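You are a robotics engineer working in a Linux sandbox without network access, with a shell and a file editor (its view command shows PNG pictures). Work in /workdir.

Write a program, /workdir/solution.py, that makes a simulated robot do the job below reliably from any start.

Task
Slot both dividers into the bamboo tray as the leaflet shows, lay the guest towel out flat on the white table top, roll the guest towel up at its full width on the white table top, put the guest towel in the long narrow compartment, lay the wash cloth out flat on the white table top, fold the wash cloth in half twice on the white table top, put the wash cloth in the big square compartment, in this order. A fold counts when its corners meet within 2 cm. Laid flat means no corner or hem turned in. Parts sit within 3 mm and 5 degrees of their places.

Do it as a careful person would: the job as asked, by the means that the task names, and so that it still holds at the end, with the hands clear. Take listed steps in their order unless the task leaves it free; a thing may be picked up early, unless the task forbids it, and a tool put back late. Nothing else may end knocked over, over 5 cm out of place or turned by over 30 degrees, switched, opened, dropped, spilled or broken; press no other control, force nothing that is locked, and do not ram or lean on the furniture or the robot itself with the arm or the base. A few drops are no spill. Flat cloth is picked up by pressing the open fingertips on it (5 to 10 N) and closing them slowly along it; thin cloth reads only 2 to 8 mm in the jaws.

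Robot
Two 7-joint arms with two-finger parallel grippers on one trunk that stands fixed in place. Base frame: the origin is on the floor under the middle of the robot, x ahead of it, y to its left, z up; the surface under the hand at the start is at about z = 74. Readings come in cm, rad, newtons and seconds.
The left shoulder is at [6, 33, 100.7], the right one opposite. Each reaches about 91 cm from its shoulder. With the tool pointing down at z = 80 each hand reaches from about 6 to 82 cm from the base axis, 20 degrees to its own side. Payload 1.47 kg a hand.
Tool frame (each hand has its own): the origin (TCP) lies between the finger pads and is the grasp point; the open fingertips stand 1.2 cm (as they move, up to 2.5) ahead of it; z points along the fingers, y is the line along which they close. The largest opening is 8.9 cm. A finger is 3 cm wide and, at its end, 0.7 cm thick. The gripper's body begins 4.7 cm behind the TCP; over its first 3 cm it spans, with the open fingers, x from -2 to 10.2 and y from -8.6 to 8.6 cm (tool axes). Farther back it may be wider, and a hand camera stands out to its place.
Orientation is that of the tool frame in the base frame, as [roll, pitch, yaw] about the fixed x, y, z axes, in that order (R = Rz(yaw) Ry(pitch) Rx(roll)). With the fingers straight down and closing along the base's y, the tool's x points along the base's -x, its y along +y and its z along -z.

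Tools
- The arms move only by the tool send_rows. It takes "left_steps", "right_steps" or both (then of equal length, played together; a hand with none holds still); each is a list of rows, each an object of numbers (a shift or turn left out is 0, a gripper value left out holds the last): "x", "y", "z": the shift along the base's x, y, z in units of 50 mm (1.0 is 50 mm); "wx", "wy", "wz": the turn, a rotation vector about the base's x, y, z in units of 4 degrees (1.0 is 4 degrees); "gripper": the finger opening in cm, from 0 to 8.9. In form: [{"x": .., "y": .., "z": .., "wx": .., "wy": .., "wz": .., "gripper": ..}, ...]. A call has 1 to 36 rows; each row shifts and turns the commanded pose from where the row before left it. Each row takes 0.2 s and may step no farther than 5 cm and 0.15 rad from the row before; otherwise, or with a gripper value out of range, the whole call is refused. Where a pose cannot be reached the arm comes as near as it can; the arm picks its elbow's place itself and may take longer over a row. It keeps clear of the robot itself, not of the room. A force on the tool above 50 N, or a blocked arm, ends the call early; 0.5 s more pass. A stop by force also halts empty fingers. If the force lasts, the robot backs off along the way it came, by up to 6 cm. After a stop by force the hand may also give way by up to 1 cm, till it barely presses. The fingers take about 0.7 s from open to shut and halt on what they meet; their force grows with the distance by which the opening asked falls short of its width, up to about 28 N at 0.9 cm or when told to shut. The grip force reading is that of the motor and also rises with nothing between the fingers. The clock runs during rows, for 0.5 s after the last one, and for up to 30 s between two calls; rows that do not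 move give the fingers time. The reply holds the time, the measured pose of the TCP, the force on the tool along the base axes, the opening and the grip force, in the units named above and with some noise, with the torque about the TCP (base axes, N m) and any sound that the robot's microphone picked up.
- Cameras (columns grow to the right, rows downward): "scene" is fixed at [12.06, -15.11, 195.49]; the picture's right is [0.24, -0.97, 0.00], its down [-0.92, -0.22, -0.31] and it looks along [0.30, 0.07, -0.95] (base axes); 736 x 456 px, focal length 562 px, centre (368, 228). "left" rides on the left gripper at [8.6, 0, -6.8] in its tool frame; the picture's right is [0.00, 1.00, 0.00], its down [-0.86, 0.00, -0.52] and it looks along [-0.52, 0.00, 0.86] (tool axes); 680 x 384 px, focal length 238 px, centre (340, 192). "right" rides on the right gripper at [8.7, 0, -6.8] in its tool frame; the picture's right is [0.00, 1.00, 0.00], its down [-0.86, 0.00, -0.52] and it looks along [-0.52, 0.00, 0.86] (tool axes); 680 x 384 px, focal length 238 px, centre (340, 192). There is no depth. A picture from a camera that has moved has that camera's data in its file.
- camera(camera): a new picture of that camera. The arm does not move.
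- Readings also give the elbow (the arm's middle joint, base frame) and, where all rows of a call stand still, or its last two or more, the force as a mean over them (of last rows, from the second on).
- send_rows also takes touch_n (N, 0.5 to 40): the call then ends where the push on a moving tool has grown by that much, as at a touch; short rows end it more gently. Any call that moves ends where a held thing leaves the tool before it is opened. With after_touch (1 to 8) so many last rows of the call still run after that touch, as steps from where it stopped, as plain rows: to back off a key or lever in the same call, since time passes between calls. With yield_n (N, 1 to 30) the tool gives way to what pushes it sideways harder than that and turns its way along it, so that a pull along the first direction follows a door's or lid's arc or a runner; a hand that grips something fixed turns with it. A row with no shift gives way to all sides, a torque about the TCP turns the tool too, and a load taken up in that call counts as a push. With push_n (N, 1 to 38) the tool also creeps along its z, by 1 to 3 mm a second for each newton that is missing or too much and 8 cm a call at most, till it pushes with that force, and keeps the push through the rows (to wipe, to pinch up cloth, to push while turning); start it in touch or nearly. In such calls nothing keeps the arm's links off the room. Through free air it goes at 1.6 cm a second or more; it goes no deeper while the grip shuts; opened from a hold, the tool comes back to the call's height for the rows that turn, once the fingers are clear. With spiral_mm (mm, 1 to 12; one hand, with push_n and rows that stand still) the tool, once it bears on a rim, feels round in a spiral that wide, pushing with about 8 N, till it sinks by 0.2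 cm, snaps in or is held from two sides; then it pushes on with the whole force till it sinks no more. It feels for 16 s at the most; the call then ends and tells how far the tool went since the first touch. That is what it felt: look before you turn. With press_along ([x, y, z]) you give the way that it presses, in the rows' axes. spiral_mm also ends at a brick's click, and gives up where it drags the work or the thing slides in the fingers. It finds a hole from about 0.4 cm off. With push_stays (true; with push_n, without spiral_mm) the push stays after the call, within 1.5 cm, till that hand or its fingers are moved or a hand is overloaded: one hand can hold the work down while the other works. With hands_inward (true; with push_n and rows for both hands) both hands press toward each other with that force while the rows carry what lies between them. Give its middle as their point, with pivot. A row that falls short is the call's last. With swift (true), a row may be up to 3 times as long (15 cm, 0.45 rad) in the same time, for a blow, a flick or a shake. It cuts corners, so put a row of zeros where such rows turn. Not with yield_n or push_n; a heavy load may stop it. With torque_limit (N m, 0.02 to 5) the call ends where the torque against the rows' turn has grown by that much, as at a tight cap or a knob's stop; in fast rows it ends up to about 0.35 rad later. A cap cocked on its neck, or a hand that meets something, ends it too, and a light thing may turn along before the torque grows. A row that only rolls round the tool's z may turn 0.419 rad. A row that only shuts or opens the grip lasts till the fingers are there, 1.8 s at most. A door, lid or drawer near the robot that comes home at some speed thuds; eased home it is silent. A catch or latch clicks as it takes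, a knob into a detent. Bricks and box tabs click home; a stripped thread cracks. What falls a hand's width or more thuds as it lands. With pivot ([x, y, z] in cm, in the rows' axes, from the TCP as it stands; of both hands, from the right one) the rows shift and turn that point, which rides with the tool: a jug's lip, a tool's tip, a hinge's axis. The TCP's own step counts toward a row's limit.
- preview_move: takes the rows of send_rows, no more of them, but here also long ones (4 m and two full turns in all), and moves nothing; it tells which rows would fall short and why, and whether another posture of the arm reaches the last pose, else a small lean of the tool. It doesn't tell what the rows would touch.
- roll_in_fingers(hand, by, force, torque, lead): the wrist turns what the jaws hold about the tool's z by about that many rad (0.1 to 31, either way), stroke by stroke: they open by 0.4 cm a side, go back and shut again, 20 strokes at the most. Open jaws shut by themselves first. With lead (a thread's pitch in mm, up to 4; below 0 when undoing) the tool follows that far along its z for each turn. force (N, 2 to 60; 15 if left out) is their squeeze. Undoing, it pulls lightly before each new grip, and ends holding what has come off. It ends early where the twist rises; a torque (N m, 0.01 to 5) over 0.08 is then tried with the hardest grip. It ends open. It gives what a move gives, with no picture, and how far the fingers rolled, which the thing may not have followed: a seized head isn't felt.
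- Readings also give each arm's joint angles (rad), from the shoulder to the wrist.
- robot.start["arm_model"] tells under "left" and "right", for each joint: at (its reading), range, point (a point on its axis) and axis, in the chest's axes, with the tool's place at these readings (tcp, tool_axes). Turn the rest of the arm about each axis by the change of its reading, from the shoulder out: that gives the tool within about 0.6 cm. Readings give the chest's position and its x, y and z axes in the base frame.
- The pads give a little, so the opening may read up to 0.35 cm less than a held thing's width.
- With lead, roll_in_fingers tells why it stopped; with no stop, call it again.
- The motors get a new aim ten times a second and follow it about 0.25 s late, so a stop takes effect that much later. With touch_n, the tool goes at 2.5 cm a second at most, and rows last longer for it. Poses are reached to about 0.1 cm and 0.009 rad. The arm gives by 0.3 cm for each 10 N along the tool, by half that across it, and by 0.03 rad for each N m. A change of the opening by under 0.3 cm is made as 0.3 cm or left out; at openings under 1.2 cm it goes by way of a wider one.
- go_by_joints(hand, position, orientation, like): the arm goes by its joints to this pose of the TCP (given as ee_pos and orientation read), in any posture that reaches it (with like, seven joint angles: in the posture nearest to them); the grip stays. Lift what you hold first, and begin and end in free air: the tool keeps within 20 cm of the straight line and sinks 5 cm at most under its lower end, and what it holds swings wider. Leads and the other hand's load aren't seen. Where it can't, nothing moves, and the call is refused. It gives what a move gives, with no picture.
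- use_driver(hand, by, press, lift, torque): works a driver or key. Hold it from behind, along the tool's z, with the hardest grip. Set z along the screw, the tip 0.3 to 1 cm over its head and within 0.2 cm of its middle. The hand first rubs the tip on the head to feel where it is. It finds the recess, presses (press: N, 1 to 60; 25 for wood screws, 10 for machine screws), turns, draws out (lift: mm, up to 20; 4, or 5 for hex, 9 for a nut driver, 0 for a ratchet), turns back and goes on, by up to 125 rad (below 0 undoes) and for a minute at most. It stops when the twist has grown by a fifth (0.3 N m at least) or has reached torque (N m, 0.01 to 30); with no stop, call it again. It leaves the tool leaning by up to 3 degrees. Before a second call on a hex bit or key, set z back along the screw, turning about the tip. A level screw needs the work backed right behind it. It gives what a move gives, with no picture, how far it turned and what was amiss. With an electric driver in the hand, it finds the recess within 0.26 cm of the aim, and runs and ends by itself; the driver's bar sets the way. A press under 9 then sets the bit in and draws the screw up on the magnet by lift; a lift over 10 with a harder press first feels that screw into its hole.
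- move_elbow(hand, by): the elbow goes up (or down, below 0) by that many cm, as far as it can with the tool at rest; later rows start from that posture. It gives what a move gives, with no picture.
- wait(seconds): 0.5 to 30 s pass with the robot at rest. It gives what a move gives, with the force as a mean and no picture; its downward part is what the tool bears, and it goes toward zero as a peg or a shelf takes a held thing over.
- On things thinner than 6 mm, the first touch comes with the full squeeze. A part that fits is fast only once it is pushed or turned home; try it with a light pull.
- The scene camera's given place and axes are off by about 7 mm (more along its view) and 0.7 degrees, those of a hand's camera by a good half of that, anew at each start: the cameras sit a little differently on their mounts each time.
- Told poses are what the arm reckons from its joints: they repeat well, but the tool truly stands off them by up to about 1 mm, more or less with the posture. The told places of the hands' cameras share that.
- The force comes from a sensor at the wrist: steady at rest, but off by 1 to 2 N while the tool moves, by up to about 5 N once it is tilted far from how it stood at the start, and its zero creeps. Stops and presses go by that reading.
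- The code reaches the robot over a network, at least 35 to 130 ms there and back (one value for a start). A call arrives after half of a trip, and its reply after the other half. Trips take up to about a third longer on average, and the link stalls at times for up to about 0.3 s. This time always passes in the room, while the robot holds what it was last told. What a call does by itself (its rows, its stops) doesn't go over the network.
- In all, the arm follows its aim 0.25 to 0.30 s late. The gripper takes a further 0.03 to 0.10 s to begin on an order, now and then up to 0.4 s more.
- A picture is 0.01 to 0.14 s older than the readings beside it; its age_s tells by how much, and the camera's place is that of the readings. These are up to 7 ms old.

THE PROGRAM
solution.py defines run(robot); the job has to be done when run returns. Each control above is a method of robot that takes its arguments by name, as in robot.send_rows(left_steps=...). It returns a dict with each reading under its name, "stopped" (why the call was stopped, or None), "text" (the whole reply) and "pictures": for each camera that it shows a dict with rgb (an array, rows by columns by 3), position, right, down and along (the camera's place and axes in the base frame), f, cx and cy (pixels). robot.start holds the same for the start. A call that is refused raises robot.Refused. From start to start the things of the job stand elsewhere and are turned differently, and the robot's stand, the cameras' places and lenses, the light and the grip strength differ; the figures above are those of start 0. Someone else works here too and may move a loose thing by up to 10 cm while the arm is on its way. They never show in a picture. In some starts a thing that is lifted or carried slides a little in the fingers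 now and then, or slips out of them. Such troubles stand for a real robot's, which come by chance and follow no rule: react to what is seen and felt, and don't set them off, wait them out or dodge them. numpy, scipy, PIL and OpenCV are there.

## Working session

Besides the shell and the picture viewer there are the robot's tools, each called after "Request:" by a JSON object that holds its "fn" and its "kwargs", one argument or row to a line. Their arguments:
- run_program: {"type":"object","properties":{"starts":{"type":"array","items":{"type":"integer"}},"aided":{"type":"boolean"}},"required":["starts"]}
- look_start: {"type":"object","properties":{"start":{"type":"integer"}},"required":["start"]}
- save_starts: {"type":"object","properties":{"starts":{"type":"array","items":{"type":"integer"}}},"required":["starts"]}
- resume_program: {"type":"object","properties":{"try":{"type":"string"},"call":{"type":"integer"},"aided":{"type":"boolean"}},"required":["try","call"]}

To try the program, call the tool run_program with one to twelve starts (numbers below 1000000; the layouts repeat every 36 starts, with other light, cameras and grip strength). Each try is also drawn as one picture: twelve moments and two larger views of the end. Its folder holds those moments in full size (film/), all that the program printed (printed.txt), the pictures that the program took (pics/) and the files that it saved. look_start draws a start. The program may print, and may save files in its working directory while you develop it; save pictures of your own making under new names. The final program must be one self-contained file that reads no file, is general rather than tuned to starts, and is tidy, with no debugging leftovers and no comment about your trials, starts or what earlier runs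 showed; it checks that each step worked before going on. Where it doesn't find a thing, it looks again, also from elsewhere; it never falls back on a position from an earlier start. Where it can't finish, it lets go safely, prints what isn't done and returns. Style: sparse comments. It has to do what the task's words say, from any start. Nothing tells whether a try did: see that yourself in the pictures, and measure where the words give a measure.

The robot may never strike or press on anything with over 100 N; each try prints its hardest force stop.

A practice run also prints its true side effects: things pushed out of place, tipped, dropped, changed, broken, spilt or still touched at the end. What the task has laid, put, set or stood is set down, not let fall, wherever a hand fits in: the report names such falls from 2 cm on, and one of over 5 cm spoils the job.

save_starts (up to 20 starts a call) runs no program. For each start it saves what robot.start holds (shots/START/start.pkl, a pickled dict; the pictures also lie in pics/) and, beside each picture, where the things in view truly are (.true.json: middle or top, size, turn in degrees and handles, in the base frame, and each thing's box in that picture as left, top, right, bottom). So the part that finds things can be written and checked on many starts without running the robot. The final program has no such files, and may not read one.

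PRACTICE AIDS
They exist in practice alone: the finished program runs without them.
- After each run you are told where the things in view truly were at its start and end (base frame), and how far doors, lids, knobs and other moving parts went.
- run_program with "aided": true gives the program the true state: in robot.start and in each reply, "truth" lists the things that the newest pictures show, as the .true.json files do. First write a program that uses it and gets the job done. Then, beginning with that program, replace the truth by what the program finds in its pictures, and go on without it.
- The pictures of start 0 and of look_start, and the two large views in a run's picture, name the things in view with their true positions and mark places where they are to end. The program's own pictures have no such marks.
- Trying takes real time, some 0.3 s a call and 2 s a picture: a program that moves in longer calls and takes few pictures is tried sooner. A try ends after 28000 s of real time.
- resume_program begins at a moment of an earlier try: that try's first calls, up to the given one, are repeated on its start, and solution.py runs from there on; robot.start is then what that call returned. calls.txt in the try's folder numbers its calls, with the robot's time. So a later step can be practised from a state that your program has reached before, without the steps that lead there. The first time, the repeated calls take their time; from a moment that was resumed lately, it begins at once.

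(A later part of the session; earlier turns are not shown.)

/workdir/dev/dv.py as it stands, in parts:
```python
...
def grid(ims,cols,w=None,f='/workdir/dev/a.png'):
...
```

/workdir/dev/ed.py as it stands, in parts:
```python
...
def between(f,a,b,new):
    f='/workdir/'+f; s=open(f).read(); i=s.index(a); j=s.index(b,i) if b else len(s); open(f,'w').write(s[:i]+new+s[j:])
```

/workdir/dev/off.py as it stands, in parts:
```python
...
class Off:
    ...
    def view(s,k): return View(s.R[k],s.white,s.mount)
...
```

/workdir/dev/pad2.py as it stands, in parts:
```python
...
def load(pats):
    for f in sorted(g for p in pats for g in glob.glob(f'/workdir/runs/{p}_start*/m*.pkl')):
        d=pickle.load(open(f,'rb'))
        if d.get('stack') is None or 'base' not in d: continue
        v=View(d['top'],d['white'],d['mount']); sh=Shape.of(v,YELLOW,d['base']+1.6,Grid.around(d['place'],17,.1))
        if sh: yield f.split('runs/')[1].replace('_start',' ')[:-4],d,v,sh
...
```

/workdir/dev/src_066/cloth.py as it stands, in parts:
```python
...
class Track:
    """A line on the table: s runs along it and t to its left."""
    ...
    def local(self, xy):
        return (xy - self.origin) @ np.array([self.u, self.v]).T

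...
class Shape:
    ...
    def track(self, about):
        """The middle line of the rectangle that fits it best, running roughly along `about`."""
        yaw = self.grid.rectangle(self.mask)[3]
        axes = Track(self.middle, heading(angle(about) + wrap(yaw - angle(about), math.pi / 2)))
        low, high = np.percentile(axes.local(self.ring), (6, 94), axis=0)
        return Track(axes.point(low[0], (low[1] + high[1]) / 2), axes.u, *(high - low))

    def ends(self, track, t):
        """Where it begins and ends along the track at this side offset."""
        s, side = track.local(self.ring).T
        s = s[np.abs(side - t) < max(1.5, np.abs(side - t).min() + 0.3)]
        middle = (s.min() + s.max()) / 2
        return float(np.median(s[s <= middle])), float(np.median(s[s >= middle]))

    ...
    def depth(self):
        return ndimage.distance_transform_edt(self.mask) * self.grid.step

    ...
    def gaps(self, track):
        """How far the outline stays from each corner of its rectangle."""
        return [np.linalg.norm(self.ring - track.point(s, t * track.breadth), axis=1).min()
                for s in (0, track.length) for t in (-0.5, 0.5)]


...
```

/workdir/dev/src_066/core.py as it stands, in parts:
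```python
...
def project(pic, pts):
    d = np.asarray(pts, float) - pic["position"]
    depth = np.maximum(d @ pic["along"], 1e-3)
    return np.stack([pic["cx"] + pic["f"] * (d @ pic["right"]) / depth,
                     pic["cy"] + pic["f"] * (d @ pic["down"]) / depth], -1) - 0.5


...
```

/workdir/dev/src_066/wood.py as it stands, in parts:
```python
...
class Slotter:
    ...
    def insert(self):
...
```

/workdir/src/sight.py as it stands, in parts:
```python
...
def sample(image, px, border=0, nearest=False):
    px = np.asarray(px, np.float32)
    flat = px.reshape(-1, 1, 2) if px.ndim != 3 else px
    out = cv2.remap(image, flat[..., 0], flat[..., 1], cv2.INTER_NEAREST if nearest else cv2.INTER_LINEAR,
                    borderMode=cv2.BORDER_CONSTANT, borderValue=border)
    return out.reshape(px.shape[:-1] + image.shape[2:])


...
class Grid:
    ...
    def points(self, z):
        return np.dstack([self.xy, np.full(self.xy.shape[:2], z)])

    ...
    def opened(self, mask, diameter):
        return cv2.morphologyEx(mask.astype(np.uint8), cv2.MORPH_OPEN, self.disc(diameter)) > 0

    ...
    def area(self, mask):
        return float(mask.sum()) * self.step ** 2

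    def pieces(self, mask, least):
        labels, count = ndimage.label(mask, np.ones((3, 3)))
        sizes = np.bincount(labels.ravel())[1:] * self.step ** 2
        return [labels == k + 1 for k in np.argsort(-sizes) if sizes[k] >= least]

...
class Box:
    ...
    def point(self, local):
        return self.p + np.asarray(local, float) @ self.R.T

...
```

```bash
cd /workdir/dev; cat pad4.py; cat > pad5.py <<'E'
from pad2 import *
def rim(sh,view,track,t,far):
    start=sh.ends(track,t)[0]; s=np.arange(-1,far+1.5,.1)
    lines=np.array([[at(track.point(start+k,t+j),sh.z) for k in s] for j in np.linspace(-.7,.7,7)])
    light=sample(view.light,project(view.pic,lines)).mean(0)
    g=np.gradient(light,.1); g=np.abs(g-ndimage.median_filter(g,21,mode='nearest'))
    idx=np.flatnonzero((g>.08)&(g==ndimage.maximum_filter1d(g,5))&(s<far)&(s>0))
    return (s[idx[-1]] if len(idx) else 0.0)
def steps(sh,view,thr=.11):
    light = cv2.GaussianBlur(sample(view.light, project(view.pic, sh.grid.points(sh.z))), (0, 0), 1)
    g=np.gradient(light,sh.grid.step); n=int(1/sh.grid.step)*2+1
    return np.hypot(*[k-ndimage.median_filter(k,n) for k in g])>thr
rows=[]
for n,d,v,sh in load(['065','066','067']):
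    tr=sh.track(LEFTWARD); ac=Track(tr.point(0,-tr.breadth/2),tr.v)
    ds=rim(sh,v,tr,-tr.breadth/2+2.8,4); dt=rim(sh,v,ac,-4.0,3)
    loc=tr.local(d['stack'][:,:2]); loc-=loc.min(0); m=distance.pdist(loc).max()
    notch=sh.gaps(tr)[0]
    st=steps(sh,v); p=sh.grid.pieces(sh.grid.opened(sh.mask&~st,2.0),30); ar=sh.grid.area(ndimage.binary_fill_holes(p[0])) if p else 0
    inner=sh.grid.area(st&(sh.depth()>2.8))
    rows.append((m,f"{n} {'T' if d['base']>74.1 else ' '} {m:.1f} s{loc[:,0]} t{loc[:,1]} | ds {ds:.1f} dt {dt:.1f} h {math.hypot(ds,dt):.1f} gap {notch:.1f} {max(sh.gaps(tr)):.1f} {tr.length:.1f}x{tr.breadth:.1f} a{sh.area:.0f} top{ar:.0f} in{inner:.1f}"))
for m,r in sorted(rows):
    print(r)
E
python3 pad5.py
```

```text
from pad2 import *
thr,sig=float(sys.argv[1]),float(sys.argv[2])
def steps(self,view):
    light=sample(view.light,project(view.pic,self.grid.points(self.z)))
    fine=cv2.GaussianBlur(light,(0,0),1)-cv2.medianBlur(np.clip((light-light[self.mask].mean())*100+170,0,255).astype(np.uint8),int(sig/self.grid.step)|1)*0
    g=np.array(np.gradient(fine,self.grid.step)); n=int(sig/self.grid.step)|1
    m=np.hypot(*g)
    return m-ndimage.grey_opening(m,n)>thr
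Shape.steps=steps
rows=[];ims=[]
for n,d,v,sh in load(['065','066','067']):
    tr=sh.track(LEFTWARD); loc=tr.local(d['stack'][:,:2]); loc-=loc.min(0); m=distance.pdist(loc).max()
    if d['base']>74.1 and not n.startswith('067') and not n.endswith('m02'): continue
    top=sh.top_face(v); ac=Track(tr.origin,tr.v)
    ds=top.ends(tr,-4)[0]-sh.ends(tr,-4)[0]; dt=top.ends(ac,-4.5)[0]-sh.ends(ac,-4.5)[0]
    rows.append((m,f"{n} {'T' if d['base']>74.1 else ' '} {m:.1f} | ds {ds:.1f} ({ds-loc[3,0]:.1f}) dt {dt:.1f} ({dt-loc[3,1]:.1f}) h {math.hypot(ds,dt):.1f} gap {sh.gaps(tr)[0]:.2f} a{sh.area:.0f} top {top.area:.0f}"))
    if n.startswith('067'): im=np.dstack([sh.steps(v)*255,top.mask*120,sh.mask*120]).astype(np.uint8)[::-1,::-1][70:270,70:270]; ims.append(im.copy())
for m,r in sorted(rows): print(r)
mosaic(ims,8,190)
067 1330/m01   0.9 s[ 0.9  0.0  0.1  0.4] t[ 0.3  0.2  0.0  0.0] | ds 0.5 dt 0.0 h 0.5 gap 0.6 0.6 14.0x14.2 a197 top162 in0.2
065 1227/m04 T 1.0 s[ 0.7  0.3  0.0  1.0] t[ 0.0  0.8  0.7  0.7] | ds 0.6 dt 0.0 h 0.6 gap 1.4 2.4 14.2x12.4 a156 top124 in0.0
067 1321/m01   1.1 s[ 1.1  0.2  0.0  0.6] t[ 0.0  0.2  0.1  0.7] | ds 0.5 dt 0.4 h 0.6 gap 0.6 0.9 14.6x13.7 a197 top168 in0.0
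065 1227/m03 T 1.2 s[ 0.7  0.3  0.0  1.0] t[ 0.0  1.1  0.9  0.8] | ds 0.0 dt 0.0 h 0.0 gap 2.4 2.5 13.9x13.5 a161 top125 in5.2
065 1227/m01   1.2 s[ 1.2  0.4  0.0  0.8] t[ 0.3  0.3  0.0  0.8] | ds 0.4 dt 0.0 h 0.4 gap 0.7 1.0 14.6x14.1 a199 top176 in0.0
065 1239/m01   1.3 s[ 1.0  0.1  0.0  0.8] t[ 0.6  0.0  0.3  1.1] | ds 1.0 dt 0.7 h 1.2 gap 0.6 1.0 14.3x13.9 a196 top162 in0.0
065 1228/m02 T 1.3 s[ 0.3  0.0  0.1  1.2] t[ 0.3  0.0  1.0  0.5] | ds 0.5 dt 0.0 h 0.5 gap 1.4 2.0 13.9x12.4 a154 top110 in5.1
067 1318/m01   1.3 s[ 1.2  0.0  0.1  1.3] t[ 0.0  0.4  0.7  0.2] | ds 1.4 dt 0.0 h 1.4 gap 0.8 0.8 14.1x13.9 a194 top163 in0.0
067 1318/m02 T 1.3 s[ 1.3  0.1  0.0  1.3] t[ 0.3  0.2  0.3  0.0] | ds 1.2 dt 0.0 h 1.2 gap 0.6 0.8 14.4x13.9 a195 top162 in0.1
065 1227/m06 T 1.3 s[ 1.0  0.3  0.0  1.3] t[ 0.0  0.6  0.5  0.7] | ds 1.4 dt 0.0 h 1.4 gap 1.9 1.9 12.1x14.3 a153 top125 in0.0
067 1303/m02   1.3 s[ 1.3  0.0  0.0  0.0] t[ 0.2  0.6  0.0  0.4] | ds 0.0 dt 0.0 h 0.0 gap 0.7 0.7 14.4x14.0 a199 top177 in0.0
065 1228/m03 T 1.4 s[ 0.6  0.0  0.1  0.9] t[ 0.2  0.0  1.2  1.0] | ds 0.5 dt 0.8 h 0.9 gap 1.4 1.8 14.5x11.5 a149 top85 in9.6
065 1227/m05 T 1.4 s[ 0.7  0.2  0.0  1.2] t[ 0.0  1.2  1.2  1.1] | ds 0.7 dt 0.6 h 0.9 gap 1.4 2.4 14.2x12.8 a164 top127 in4.0
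067 1297/m01   1.4 s[ 1.4  0.5  0.0  0.3] t[ 0.0  0.3  0.1  0.2] | ds 0.3 dt 0.0 h 0.3 gap 1.1 1.1 14.7x14.3 a202 top176 in0.0
067 1306/m01   1.4 s[ 0.9  0.0  0.7  1.4] t[ 0.2  0.5  0.0  0.1] | ds 1.1 dt 0.0 h 1.1 gap 1.0 1.0 14.3x14.3 a201 top172 in0.0
065 1238/m01   1.4 s[ 0.7  0.2  0.0  1.4] t[ 0.1  0.0  0.4  0.5] | ds 1.2 dt 0.1 h 1.2 gap 0.6 0.7 14.2x13.7 a192 top161 in0.0
066 1262/m01   1.4 s[ 0.7  0.0  0.2  1.4] t[ 0.4  0.3  0.2  0.0] | ds 1.4 dt 0.0 h 1.4 gap 0.9 0.9 14.0x14.4 a202 top164 in0.0
066 1265/m01   1.5 s[ 0.9  0.6  0.0  1.4] t[ 0.0  0.9  0.5  0.1] | ds 1.3 dt 0.0 h 1.3 gap 0.7 0.8 14.2x14.0 a198 top167 in0.0
066 1270/m01   1.5 s[ 1.0  0.0  0.8  1.4] t[ 0.3  0.4  0.3  0.0] | ds 1.1 dt 0.0 h 1.1 gap 1.2 1.2 14.3x14.4 a202 top172 in0.0
065 1228/m04 T 1.5 s[ 0.6  0.1  0.0  0.9] t[ 0.2  0.0  1.3  1.2] | ds 0.6 dt 0.9 h 1.1 gap 1.1 2.5 14.7x11.7 a157 top104 in6.9
067 1309/m01   1.5 s[ 1.4  0.0  0.1  1.1] t[ 0.0  0.2  0.7  1.0] | ds 1.3 dt 0.6 h 1.4 gap 0.5 0.8 14.4x13.9 a195 top156 in0.0
065 1232/m01   1.5 s[ 0.8  0.2  0.0  1.5] t[ 0.1  0.1  0.1  0.0] | ds 1.5 dt 0.0 h 1.5 gap 1.0 1.0 14.3x14.2 a199 top161 in0.0
067 1321/m02 T 1.5 s[ 1.5  0.3  0.0  1.3] t[ 0.0  0.3  0.1  0.4] | ds 1.0 dt 0.6 h 1.2 gap 0.7 1.1 14.9x13.3 a190 top153 in8.5
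067 1315/m01   1.5 s[ 1.0  0.0  0.7  1.5] t[ 0.0  0.6  0.4  0.5] | ds 1.3 dt 0.0 h 1.3 gap 1.0 1.0 14.5x14.0 a199 top169 in0.0
066 1272/m01   1.5 s[ 0.8  0.0  0.2  1.5] t[ 0.3  0.3  0.0  0.1] | ds 1.1 dt 0.0 h 1.1 gap 0.3 0.6 13.9x14.2 a197 top165 in0.0
067 1330/m02 T 1.5 s[ 1.5  0.0  0.0  0.6] t[ 0.0  0.2  0.3  0.3] | ds 0.1 dt 0.1 h 0.1 gap 0.6 1.0 14.6x14.2 a203 top170 in0.2
065 1228/m01   1.5 s[ 0.4  0.0  0.3  1.5] t[ 0.4  0.3  0.7  0.0] | ds 1.2 dt 0.0 h 1.2 gap 1.2 1.2 13.8x14.4 a196 top148 in0.3
067 1321/m04 T 1.6 s[ 1.5  0.2  0.0  1.6] t[ 0.0  0.6  0.5  0.4] | ds 1.3 dt 0.0 h 1.3 gap 0.6 1.3 14.1x13.7 a186 top153 in0.2
066 1263/m01   1.6 s[ 0.6  0.0  0.1  1.5] t[ 0.2  0.0  0.2  0.7] | ds 1.5 dt 0.7 h 1.7 gap 0.5 0.8 14.1x13.8 a193 top139 in1.1
067 1312/m01   1.6 s[ 1.2  0.2  0.0  1.6] t[ 0.0  0.0  0.1  0.4] | ds 1.5 dt 0.5 h 1.6 gap 0.5 0.7 14.0x13.9 a194 top152 in0.0
065 1234/m01   1.6 s[ 1.2  0.1  0.0  1.3] t[ 0.0  1.2  0.5  1.2] | ds 1.6 dt 0.1 h 1.6 gap 0.6 0.7 14.3x13.8 a194 top131 in9.0
067 1309/m02 T 1.7 s[ 1.2  0.0  0.3  1.0] t[ 0.4  0.1  0.0  1.5] | ds 1.1 dt 1.3 h 1.7 gap 0.3 1.3 14.5x13.0 a181 top137 in2.9
067 1303/m03 T 1.7 s[ 1.5  0.2  0.0  0.5] t[ 1.3  1.0  0.4  0.0] | ds 0.1 dt 0.1 h 0.1 gap 0.7 0.7 14.6x13.9 a197 top168 in2.2
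065 1238/m02 T 1.7 s[ 1.1  0.8  0.0  1.7] t[ 1.5  0.0  0.5  0.2] | ds 1.4 dt 0.0 h 1.4 gap 0.8 1.4 14.5x13.2 a186 top153 in1.1
067 1321/m03   1.7 s[ 1.1  0.3  0.0  1.7] t[ 0.2  0.7  0.4  0.0] | ds 1.3 dt 0.0 h 1.3 gap 1.0 1.0 14.0x14.5 a200 top160 in0.0
066 1274/m01   1.7 s[ 1.7  0.8  0.0  1.7] t[ 0.0  1.1  0.3  0.2] | ds 2.1 dt 0.0 h 2.1 gap 1.2 1.7 15.2x14.4 a211 top155 in1.8
067 1297/m02 T 1.7 s[ 1.4  0.6  0.0  0.6] t[ 1.3  0.7  0.3  0.0] | ds 0.4 dt 0.0 h 0.4 gap 0.7 1.0 14.7x13.9 a198 top170 in1.4
066 1265/m02 T 1.8 s[ 1.7  1.0  0.0  1.3] t[ 0.0  1.0  0.5  0.0] | ds 1.1 dt 0.0 h 1.1 gap 1.2 1.2 14.5x14.4 a205 top169 in0.0
067 1324/m02 T 1.8 s[ 1.3  0.0  0.3  1.8] t[ 0.0  0.4  0.1  0.0] | ds 1.3 dt 0.1 h 1.3 gap 0.6 1.0 14.3x14.2 a199 top161 in0.0
066 1266/m01   1.8 s[ 1.2  0.0  0.3  0.8] t[ 0.0  1.4  0.6  0.6] | ds 0.5 dt 0.0 h 0.5 gap 0.9 0.9 13.8x13.9 a190 top169 in0.0
067 1312/m03   1.9 s[ 1.0  0.3  0.0  1.8] t[ 0.5  0.5  0.4  0.0] | ds 1.8 dt 0.0 h 1.8 gap 0.8 0.8 14.2x14.4 a201 top162 in0.0
067 1312/m02 T 1.9 s[ 1.3  0.0  0.0  1.0] t[ 0.0  0.1  0.1  1.7] | ds 1.3 dt 1.3 h 1.8 gap 0.3 1.5 14.6x13.6 a190 top148 in1.0
066 1272/m02 T 1.9 s[ 0.9  0.0  0.3  1.8] t[ 1.0  0.7  0.4  0.0] | ds 1.0 dt 0.0 h 1.0 gap 0.5 1.4 14.1x13.9 a189 top160 in0.0
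067 1324/m01   1.9 s[ 0.9  0.4  0.0  1.8] t[ 0.4  0.4  0.7  0.0] | ds 1.6 dt 0.0 h 1.6 gap 1.1 1.1 14.0x14.4 a201 top160 in0.0
065 1238/m05 T 1.9 s[ 0.7  0.4  0.0  1.9] t[ 0.9  0.0  0.2  0.0] | ds 1.8 dt 0.1 h 1.8 gap 0.6 2.3 15.0x11.7 a161 top117 in3.1
065 1238/m03 T 1.9 s[ 1.0  0.5  0.0  1.9] t[ 0.8  0.0  0.5  0.1] | ds 1.7 dt 0.0 h 1.7 gap 0.7 1.2 14.4x14.2 a199 top159 in0.0
067 1309/m03   1.9 s[ 1.5  0.0  1.4  1.9] t[ 0.1  0.6  0.0  0.7] | ds 1.3 dt 0.1 h 1.3 gap 0.8 0.8 14.4x14.0 a198 top161 in0.0
067 1315/m02 T 1.9 s[ 1.6  0.0  0.8  1.6] t[ 0.0  1.0  0.7  0.8] | ds 1.1 dt 0.1 h 1.1 gap 0.8 1.2 14.5x14.0 a197 top164 in0.0
065 1224/m01   1.9 s[ 1.3  0.0  0.6  1.2] t[ 0.0  0.1  0.1  1.6] | ds 1.7 dt 3.0 h 3.4 gap 0.5 0.9 14.4x13.8 a197 top39 in21.5
067 1306/m02 T 1.9 s[ 1.5  0.0  0.7  1.5] t[ 0.0  1.2  0.4  0.5] | ds 0.9 dt 0.0 h 0.9 gap 0.9 1.0 14.5x14.1 a198 top168 in0.0
066 1262/m02 T 1.9 s[ 0.5  0.0  0.3  1.9] t[ 0.3  0.6  0.3  0.0] | ds 1.3 dt 0.0 h 1.3 gap 0.7 0.8 14.0x14.1 a194 top159 in0.1
065 1229/m01   2.0 s[ 1.7  0.6  0.0  1.6] t[ 0.5  0.0  0.7  1.7] | ds 1.3 dt 1.1 h 1.7 gap 0.5 0.9 14.3x13.9 a197 top147 in0.7
065 1230/m01   2.0 s[ 1.1  0.4  0.0  1.8] t[ 0.0  0.9  0.5  1.3] | ds 1.8 dt 0.8 h 2.0 gap 0.5 0.9 14.5x13.7 a195 top122 in1.6
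066 1281/m01   2.0 s[ 1.4  0.0  1.3  1.3] t[ 0.0  0.0  0.0  1.5] | ds 0.6 dt 1.2 h 1.3 gap 0.8 0.8 14.1x14.2 a194 top151 in0.0
067 1312/m05   2.0 s[ 0.9  0.3  0.0  1.8] t[ 0.6  1.2  0.7  0.0] | ds 1.4 dt 0.0 h 1.4 gap 1.0 1.0 14.0x14.7 a204 top162 in0.0
067 1327/m01   2.0 s[ 0.8  0.2  0.0  1.9] t[ 0.7  0.9  0.7  0.0] | ds 1.6 dt 0.0 h 1.6 gap 1.0 1.0 14.0x14.7 a203 top162 in0.0
067 1303/m01   2.0 s[ 1.4  0.8  0.0  1.9] t[ 1.0  1.0  0.7  0.0] | ds 1.6 dt 0.0 h 1.6 gap 1.5 1.6 15.2x14.9 a216 top174 in0.0
065 1238/m06 T 2.0 s[ 0.9  0.5  0.0  2.0] t[ 1.0  0.0  0.3  0.0] | ds 1.8 dt 0.0 h 1.8 gap 0.8 2.2 15.1x11.7 a163 top127 in3.5
065 1227/m02 T 2.0 s[ 1.8  0.2  0.0  0.9] t[ 0.0  0.8  0.8  1.3] | ds 0.6 dt 0.0 h 0.6 gap 1.7 1.7 11.2x14.8 a153 top131 in0.0
065 1230/m05 T 2.1 s[ 1.3  0.8  0.0  1.6] t[ 0.0  0.6  0.2  1.5] | ds 1.7 dt 1.4 h 2.2 gap 0.4 1.7 14.6x12.2 a168 top107 in0.8
065 1238/m04 T 2.1 s[ 0.9  0.5  0.0  2.1] t[ 1.2  0.1  0.4  0.0] | ds 1.8 dt 0.0 h 1.8 gap 0.7 2.2 14.8x12.3 a170 top133 in1.6
065 1232/m04 T 2.2 s[ 1.2  0.9  0.0  2.2] t[ 0.0  1.0  1.3  1.3] | ds 1.7 dt 0.4 h 1.7 gap 1.1 1.7 15.0x11.3 a159 top125 in4.6
066 1272/m06 T 2.2 s[ 2.2  0.6  0.0  1.7] t[ 1.1  0.1  1.2  0.0] | ds 1.3 dt 0.0 h 1.3 gap 1.3 1.3 14.9x14.4 a209 top173 in0.0
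067 1327/m02 T 2.2 s[ 1.9  0.1  0.0  1.7] t[ 0.0  1.3  1.1  0.9] | ds 1.4 dt 0.1 h 1.4 gap 0.9 0.9 14.2x14.3 a195 top153 in0.3
065 1226/m01   2.2 s[ 0.5  0.0  0.6  2.1] t[ 0.3  0.8  0.6  0.0] | ds 1.9 dt 0.0 h 1.9 gap 1.1 1.1 14.1x14.4 a201 top149 in0.2
066 1277/m01   2.3 s[ 1.1  0.1  0.0  1.7] t[ 0.0  1.9  1.0  0.3] | ds 1.6 dt 0.0 h 1.6 gap 1.3 1.3 14.1x14.4 a201 top159 in0.0
066 1281/m02 T 2.3 s[ 2.2  0.0  1.4  1.7] t[ 1.6  0.9  0.0  1.7] | ds 0.9 dt 1.0 h 1.3 gap 1.1 1.1 14.3x14.4 a200 top160 in0.0
066 1272/m07 T 2.3 s[ 2.0  0.3  0.0  1.7] t[ 0.9  0.4  1.5  0.0] | ds 1.5 dt 0.0 h 1.5 gap 1.9 1.9 15.1x13.9 a198 top165 in0.5
066 1260/m01   2.3 s[ 0.6  0.0  0.1  2.0] t[ 0.7  1.1  0.7  0.0] | ds 2.0 dt 0.0 h 2.0 gap 1.0 1.0 14.4x14.6 a203 top160 in0.0
066 1281/m03 T 2.3 s[ 2.3  0.0  1.5  2.0] t[ 0.6  0.4  0.0  1.6] | ds 1.0 dt 1.3 h 1.6 gap 0.9 1.7 14.4x13.2 a179 top138 in0.1
067 1312/m06 T 2.4 s[ 1.2  0.0  0.0  1.5] t[ 0.0  2.1  2.0  1.8] | ds 1.1 dt 0.5 h 1.2 gap 1.3 1.6 14.4x13.6 a183 top150 in2.8
065 1232/m02 T 2.4 s[ 1.0  0.8  0.0  2.4] t[ 0.0  0.8  1.3  0.9] | ds 1.7 dt 0.0 h 1.7 gap 1.2 1.8 14.8x11.7 a159 top116 in8.9
065 1230/m04 T 2.4 s[ 2.1  0.5  0.0  1.8] t[ 0.3  1.5  0.0  1.6] | ds 1.7 dt 1.5 h 2.3 gap 0.6 2.2 14.3x13.1 a172 top116 in1.0
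066 1264/m01   2.4 s[ 0.7  0.2  0.0  1.8] t[ 0.3  1.8  1.3  0.0] | ds 1.6 dt 0.0 h 1.6 gap 1.7 1.7 14.2x14.4 a201 top161 in0.0
066 1277/m05 T 2.4 s[ 1.9  1.1  0.0  1.6] t[ 0.9  0.0  1.9  0.1] | ds 1.2 dt 0.0 h 1.2 gap 1.2 1.2 14.3x14.0 a197 top167 in0.0
066 1262/m08 T 2.5 s[ 1.9  1.2  0.0  1.5] t[ 0.0  0.3  1.6  1.4] | ds 1.2 dt 0.5 h 1.3 gap 1.1 1.1 14.3x14.1 a196 top160 in0.0
066 1277/m02 T 2.5 s[ 1.5  0.0  0.1  1.4] t[ 0.0  2.0  1.6  1.6] | ds 1.3 dt 0.3 h 1.3 gap 1.1 1.5 14.4x13.7 a185 top151 in0.5
065 1230/m06 T 2.5 s[ 1.2  0.6  0.0  1.8] t[ 0.0  1.6  0.9  2.4] | ds 1.7 dt 1.9 h 2.5 gap 0.9 1.6 15.1x11.3 a157 top76 in5.5
065 1230/m02 T 2.5 s[ 1.0  0.6  0.0  1.7] t[ 1.4  2.4  0.0  1.0] | ds 1.7 dt 0.0 h 1.7 gap 0.7 1.6 14.6x12.8 a174 top135 in4.8
066 1277/m07 T 2.5 s[ 2.1  1.0  0.0  0.5] t[ 0.3  0.0  1.7  1.7] | ds 0.6 dt 0.9 h 1.1 gap 1.3 2.0 14.6x14.1 a196 top158 in0.2
066 1272/m08 T 2.5 s[ 2.1  0.9  0.0  1.3] t[ 1.4  0.2  2.1  0.0] | ds 0.9 dt 0.0 h 0.9 gap 1.1 1.1 14.8x14.3 a207 top178 in0.0
065 1232/m03 T 2.5 s[ 1.0  1.1  0.0  2.4] t[ 0.0  0.3  1.0  0.4] | ds 1.5 dt 0.0 h 1.5 gap 1.6 1.7 15.3x10.6 a149 top121 in0.0
067 1312/m04 T 2.5 s[ 2.4  0.4  0.0  1.7] t[ 0.0  1.0  0.8  0.6] | ds 1.4 dt 0.0 h 1.4 gap 1.1 1.7 14.3x12.9 a171 top135 in3.1
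066 1262/m05 T 2.6 s[ 1.9  1.0  0.0  2.3] t[ 0.4  0.0  1.2  0.1] | ds 1.8 dt 0.0 h 1.8 gap 1.1 1.1 14.8x14.1 a202 top165 in0.0
065 1235/m01   2.6 s[ 0.6  0.0  0.0  2.6] t[ 0.1  0.0  0.2  0.6] | ds 2.4 dt 0.4 h 2.4 gap 0.4 1.0 14.4x13.8 a197 top143 in0.0
067 1309/m04 T 2.7 s[ 2.4  0.0  1.4  1.7] t[ 0.0  1.2  0.7  1.1] | ds 1.1 dt 0.0 h 1.1 gap 1.4 1.4 14.3x14.4 a198 top163 in0.0
065 1230/m03 T 2.7 s[ 1.4  0.6  0.0  1.3] t[ 2.3  1.4  0.0  1.0] | ds 1.1 dt 0.1 h 1.1 gap 1.8 1.8 12.3x14.1 a162 top111 in0.4
066 1270/m04 T 2.7 s[ 2.6  0.0  0.3  0.5] t[ 0.0  0.9  1.2  1.0] | ds 0.0 dt 0.0 h 0.0 gap 1.4 1.4 14.4x13.7 a185 top159 in0.4
066 1265/m03 T 2.8 s[ 2.6  1.0  0.0  2.4] t[ 0.4  2.0  1.4  0.0] | ds 1.8 dt 0.0 h 1.8 gap 1.6 1.6 15.6x14.3 a209 top165 in1.7
065 1234/m02 T 2.9 s[ 1.5  0.3  0.0  2.0] t[ 0.0  2.6  2.0  1.7] | ds 1.9 dt 1.1 h 2.2 gap 1.7 1.7 15.2x13.0 a186 top132 in4.3
066 1262/m04 T 2.9 s[ 2.6  1.1  0.0  2.6] t[ 1.5  0.6  1.3  0.0] | ds 2.0 dt 0.0 h 2.0 gap 1.5 1.5 15.3x14.4 a210 top171 in0.0
066 1272/m05 T 2.9 s[ 2.0  1.1  0.0  2.0] t[ 2.0  0.4  2.1  0.0] | ds 1.5 dt 0.0 h 1.5 gap 1.5 1.5 15.0x14.2 a207 top171 in0.0
066 1277/m06 T 3.0 s[ 2.7  1.3  0.0  1.6] t[ 0.3  0.0  1.6  0.5] | ds 1.3 dt 0.0 h 1.3 gap 1.4 1.4 14.8x14.3 a205 top175 in0.0
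066 1270/m02 T 3.0 s[ 2.9  0.0  0.6  1.2] t[ 1.3  0.4  1.0  0.0] | ds 0.7 dt 0.9 h 1.1 gap 0.8 0.8 14.1x14.4 a198 top169 in0.0
066 1265/m04 T 3.0 s[ 2.6  1.1  0.0  1.9] t[ 0.0  1.6  1.4  1.2] | ds 1.6 dt 0.0 h 1.6 gap 1.1 1.5 15.4x13.8 a201 top167 in0.0
066 1266/m02 T 3.0 s[ 2.8  0.0  0.0  0.6] t[ 0.3  1.5  0.3  0.0] | ds 0.0 dt 0.0 h 0.0 gap 0.8 1.5 14.6x13.8 a192 top141 in1.8
066 1266/m03 T 3.0 s[ 2.6  0.1  0.0  1.0] t[ 0.0  1.8  1.1  0.6] | ds 0.6 dt 0.0 h 0.6 gap 1.0 1.1 14.5x13.4 a185 top153 in4.0
065 1230/m08 T 3.1 s[ 1.1  0.4  0.0  1.8] t[ 0.0  1.3  1.5  3.0] | ds 1.7 dt 2.3 h 2.9 gap 0.9 2.3 14.4x12.9 a172 top97 in3.8
066 1277/m08 T 3.1 s[ 2.9  1.4  0.0  0.9] t[ 0.6  0.0  1.6  0.1] | ds 0.3 dt 0.0 h 0.3 gap 1.1 1.1 14.4x14.8 a206 top184 in0.0
065 1230/m09 T 3.1 s[ 0.9  0.2  0.0  1.8] t[ 0.0  1.4  1.4  2.9] | ds 1.7 dt 2.4 h 2.9 gap 1.1 2.0 14.3x12.8 a173 top66 in11.5
066 1272/m11 T 3.1 s[ 2.2  0.6  0.0  1.8] t[ 2.5  1.3  2.5  0.0] | ds 1.2 dt 0.0 h 1.2 gap 1.6 1.6 15.0x14.5 a211 top176 in0.0
066 1260/m03 T 3.2 s[ 2.7  0.5  0.0  2.5] t[ 0.8  2.4  2.0  0.0] | ds 1.7 dt 0.0 h 1.7 gap 2.0 2.0 15.6x14.3 a213 top167 in0.3
066 1272/m09 T 3.3 s[ 2.9  1.0  0.0  2.0] t[ 2.0  1.4  2.6  0.0] | ds 1.3 dt 0.0 h 1.3 gap 1.6 1.6 15.0x14.5 a211 top169 in0.0
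066 1277/m04 T 3.3 s[ 3.1  0.8  0.0  1.7] t[ 2.4  0.0  1.9  0.7] | ds 1.4 dt 0.0 h 1.4 gap 0.8 1.3 14.8x14.3 a203 top170 in0.0
065 1230/m07 T 3.3 s[ 1.0  0.4  0.0  1.9] t[ 0.0  1.7  1.7  3.2] | ds 1.8 dt 2.3 h 2.9 gap 1.0 1.9 14.0x14.2 a186 top128 in0.1
066 1262/m06 T 3.4 s[ 1.9  1.3  0.0  2.8] t[ 0.6  0.4  1.8  0.0] | ds 2.2 dt 0.0 h 2.2 gap 1.3 1.3 14.8x14.3 a204 top164 in0.0
066 1272/m04 T 3.4 s[ 2.9  1.9  0.0  2.1] t[ 0.2  0.0  1.8  0.7] | ds 1.6 dt 0.0 h 1.6 gap 1.5 1.5 15.0x14.5 a210 top174 in0.0
066 1277/m09 T 3.4 s[ 3.4  1.7  0.0  1.0] t[ 1.5  0.0  1.1  0.4] | ds 0.6 dt 0.0 h 0.6 gap 1.1 1.1 14.7x14.2 a205 top181 in0.0
066 1272/m03 T 3.4 s[ 2.9  2.1  0.0  2.3] t[ 0.3  0.0  2.2  0.8] | ds 1.7 dt 0.0 h 1.7 gap 1.5 1.9 15.0x14.2 a200 top163 in1.3
066 1260/m02 T 3.5 s[ 3.4  2.6  0.0  1.9] t[ 0.8  1.8  1.1  0.0] | ds 1.4 dt 0.0 h 1.4 gap 1.8 1.8 14.4x14.7 a203 top168 in0.0
065 1226/m02 T 3.6 s[ 1.0  0.0  0.6  2.4] t[ 3.3  1.2  0.8  0.0] | ds 1.6 dt 0.0 h 1.6 gap 1.8 1.8 14.2x13.9 a191 top148 in0.0
066 1262/m03 T 3.7 s[ 3.6  2.3  0.0  2.1] t[ 0.1  0.0  1.0  0.2] | ds 1.6 dt 0.0 h 1.6 gap 1.4 1.5 15.1x14.2 a201 top168 in0.0
066 1260/m04 T 3.8 s[ 3.0  0.6  0.0  2.8] t[ 0.0  1.8  2.3  1.0] | ds 2.0 dt 0.0 h 2.0 gap 1.8 2.1 15.6x13.7 a201 top165 in0.0
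065 1230/m10 T 3.8 s[ 1.0  0.3  0.0  1.8] t[ 0.0  1.9  2.2  3.7] | ds 1.7 dt 2.5 h 3.0 gap 1.2 1.7 14.3x12.7 a173 top56 in14.3
066 1262/m07 T 3.9 s[ 1.8  1.3  0.0  3.3] t[ 0.3  0.0  2.1  0.0] | ds 2.3 dt 0.0 h 2.3 gap 1.2 1.3 14.8x13.1 a185 top151 in0.8
065 1235/m02 T 3.9 s[ 3.8  0.0  0.1  3.4] t[ 1.0  0.0  0.1  0.5] | ds 3.3 dt 0.0 h 3.3 gap 1.7 1.7 13.0x14.9 a178 top124 in1.5
065 1239/m02 T 3.9 s[ 3.9  0.0  0.0  1.1] t[ 0.3  0.0  0.1  1.0] | ds 0.7 dt 0.0 h 0.7 gap 1.9 1.9 10.4x15.0 a147 top117 in0.5
066 1270/m03 T 4.1 s[ 3.8  0.0  0.4  0.6] t[ 1.6  0.1  0.7  0.0] | ds 0.2 dt 0.0 h 0.2 gap 0.8 1.1 14.4x14.3 a203 top151 in1.6
065 1229/m02 T 4.2 s[ 2.2  0.6  0.0  1.5] t[ 3.9  0.0  0.6  1.6] | ds 1.3 dt 0.9 h 1.6 gap 0.3 2.1 14.4x12.3 a161 top120 in1.7
066 1272/m10 T 4.3 s[ 2.2  1.3  0.0  2.6] t[ 2.3  1.3  3.4  0.0] | ds 1.1 dt 0.0 h 1.1 gap 1.7 1.7 14.8x14.5 a208 top178 in0.0
066 1277/m03 T 4.4 s[ 2.7  1.2  0.0  1.9] t[ 0.0  0.9  3.4  2.5] | ds 1.3 dt 1.2 h 1.8 gap 1.1 2.2 14.7x15.0 a207 top160 in0.0
066 1270/m05 T 4.6 s[ 4.5  0.3  0.4  0.0] t[ 0.0  0.2  0.8  0.6] | ds 0.0 dt 0.0 h 0.0 gap 0.7 2.2 15.2x14.2 a202 top176 in0.1
066 1277/m10 T 4.7 s[ 4.7  2.2  0.0  1.0] t[ 1.4  0.0  2.0  1.1] | ds 0.4 dt 0.4 h 0.6 gap 1.0 1.1 14.9x14.2 a204 top179 in0.0
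066 1263/m02 T 4.9 s[ 4.9  3.5  0.0  2.2] t[ 0.0  0.6  0.4  1.4] | ds 2.0 dt 1.7 h 2.6 gap 1.7 1.7 14.6x13.8 a195 top93 in13.2
066 1281/m04 T 5.2 s[ 3.9  0.6  0.4  0.0] t[ 0.0  0.7  1.4  3.4] | ds 0.0 dt 1.9 h 1.9 gap 0.9 1.3 14.4x14.4 a201 top167 in0.0
066 1265/m05 T 5.6 s[ 5.1  1.2  0.0  1.2] t[ 0.0  1.6  2.4  1.9] | ds 0.7 dt 0.1 h 0.7 gap 1.2 1.6 15.2x14.5 a208 top180 in0.0
066 1264/m02 T 6.9 s[ 1.7  0.0  1.3  5.9] t[ 2.0  3.7  2.0  0.0] | ds 2.8 dt 0.7 h 2.9 gap 2.1 2.1 15.9x15.5 a220 top152 in2.8
066 1266/m04 T 7.0 s[ 5.2  0.8  0.0  1.2] t[ 0.0  2.0  4.6  2.8] | ds 0.0 dt 0.4 h 0.4 gap 1.6 2.3 15.5x15.4 a214 top184 in0.0
066 1260/m05 T 9.0 s[ 8.0  3.6  0.0  3.0] t[ 0.0  3.0  4.0  2.1] | ds 1.2 dt 0.0 h 1.2 gap 2.6 2.6 16.5x14.9 a221 top178 in0.0
065 1224/m02 T 14.7 s[ 13.8  12.2   1.2   0.0] t[ 0.0  0.0  7.6  4.0] | ds 0.1 dt 2.6 h 2.6 gap 4.9 4.9 12.8x14.1 a144 top47 in7.8
066 1274/m02 T 20.1 s[ 19.0  18.4   0.0   3.1] t[ 6.9  4.7  0.3  0.0] | ds 2.1 dt 0.2 h 2.1 gap 1.9 7.1 20.3x13.9 a219 top166 in0.0
```

```bash
cd /workdir; cp -r src dev/src_067; cat > /tmp/e.py <<'E'
import sys; sys.path.insert(0,'/workdir/dev')
from ed import *
between('src/cloth.py','    def steps(self, view):','    def gaps(self, track):','''    def depth(self):
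        return ndimage.distance_transform_edt(self.mask) * self.grid.step

    def creases(self, view, margin):
        """The area, beyond a margin, where the shading shows the edge of a layer or a sharp wrinkle."""
        light = cv2.GaussianBlur(sample(view.light, project(view.pic, self.grid.points(self.z))), (0, 0), 1)
        return self.grid.area((np.hypot(*np.gradient(light, self.grid.step)) > 0.13) & (self.depth() > margin))

    def ledge(self, view, track, t, most):
        """How far the top layer's edge lies inside the outline at the track's start."""
        start, s = self.ends(track, t)[0], np.arange(-1, most + 1.5, 0.1)
        lines = np.array([[at(track.point(start + k, t + j), self.z) for k in s] for j in np.linspace(-0.7, 0.7, 7)])
        slope = np.gradient(sample(view.light, project(view.pic, lines)).mean(0), 0.1)
        step = np.abs(slope - ndimage.median_filter(slope, 21, mode="nearest"))
        return s[(step > 0.075) & (step == ndimage.maximum_filter1d(step, 5)) & (s < most)].max(initial=0.0)

''')
E
cat dev/ed.py; python3 /tmp/e.py; grep -n "smooth\|top_face\|steps(" src/*.py; sed -n 86,112p src/cloth.py
```

```text
def sub(f,a,b,n=1):
    f='/workdir/'+f; s=open(f).read(); assert s.count(a)>=1,(f,a); open(f,'w').write(s.replace(a,b) if n==0 else s.replace(a,b,n))
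def between(f,a,b,new):
    f='/workdir/'+f; s=open(f).read(); i=s.index(a); j=s.index(b,i) if b else len(s); open(f,'w').write(s[:i]+new+s[j:])
src/wash.py:45:        return shape if even and shape.smooth(self.view) else None
src/wash.py:60:        top = shape and shape.top_face(self.view)
        yaw = self.grid.rectangle(self.mask)[3]
        axes = Track(self.middle, heading(angle(about) + wrap(yaw - angle(about), math.pi / 2)))
        low, high = np.percentile(axes.local(self.ring), (6, 94), axis=0)
        return Track(axes.point(low[0], (low[1] + high[1]) / 2), axes.u, *(high - low))

    def ends(self, track, t):
        """Where it begins and ends along the track at this side offset."""
        s, side = track.local(self.ring).T
        s = s[np.abs(side - t) < max(1.5, np.abs(side - t).min() + 0.3)]
        middle = (s.min() + s.max()) / 2
        return float(np.median(s[s <= middle])), float(np.median(s[s >= middle]))

    def far_edge(self, track, sides):
        """Where the straight line that most of its far edge follows meets these side offsets."""
        s, side = track.local(self.ring).T
        ts = [t for t in np.arange(min(sides), max(sides), 0.7) if np.abs(side - t).min() < 0.5]
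        slope, offset = stats.siegelslopes([s[np.abs(side - t) < 0.5].max() for t in ts], ts)
        return [offset + slope * t for t in sides]

    def depth(self):
        return ndimage.distance_transform_edt(self.mask) * self.grid.step

    def creases(self, view, margin):
        """The area, beyond a margin, where the shading shows the edge of a layer or a sharp wrinkle."""
        light = cv2.GaussianBlur(sample(view.light, project(view.pic, self.grid.points(self.z))), (0, 0), 1)
        return self.grid.area((np.hypot(*np.gradient(light, self.grid.step)) > 0.13) & (self.depth() > margin))
```

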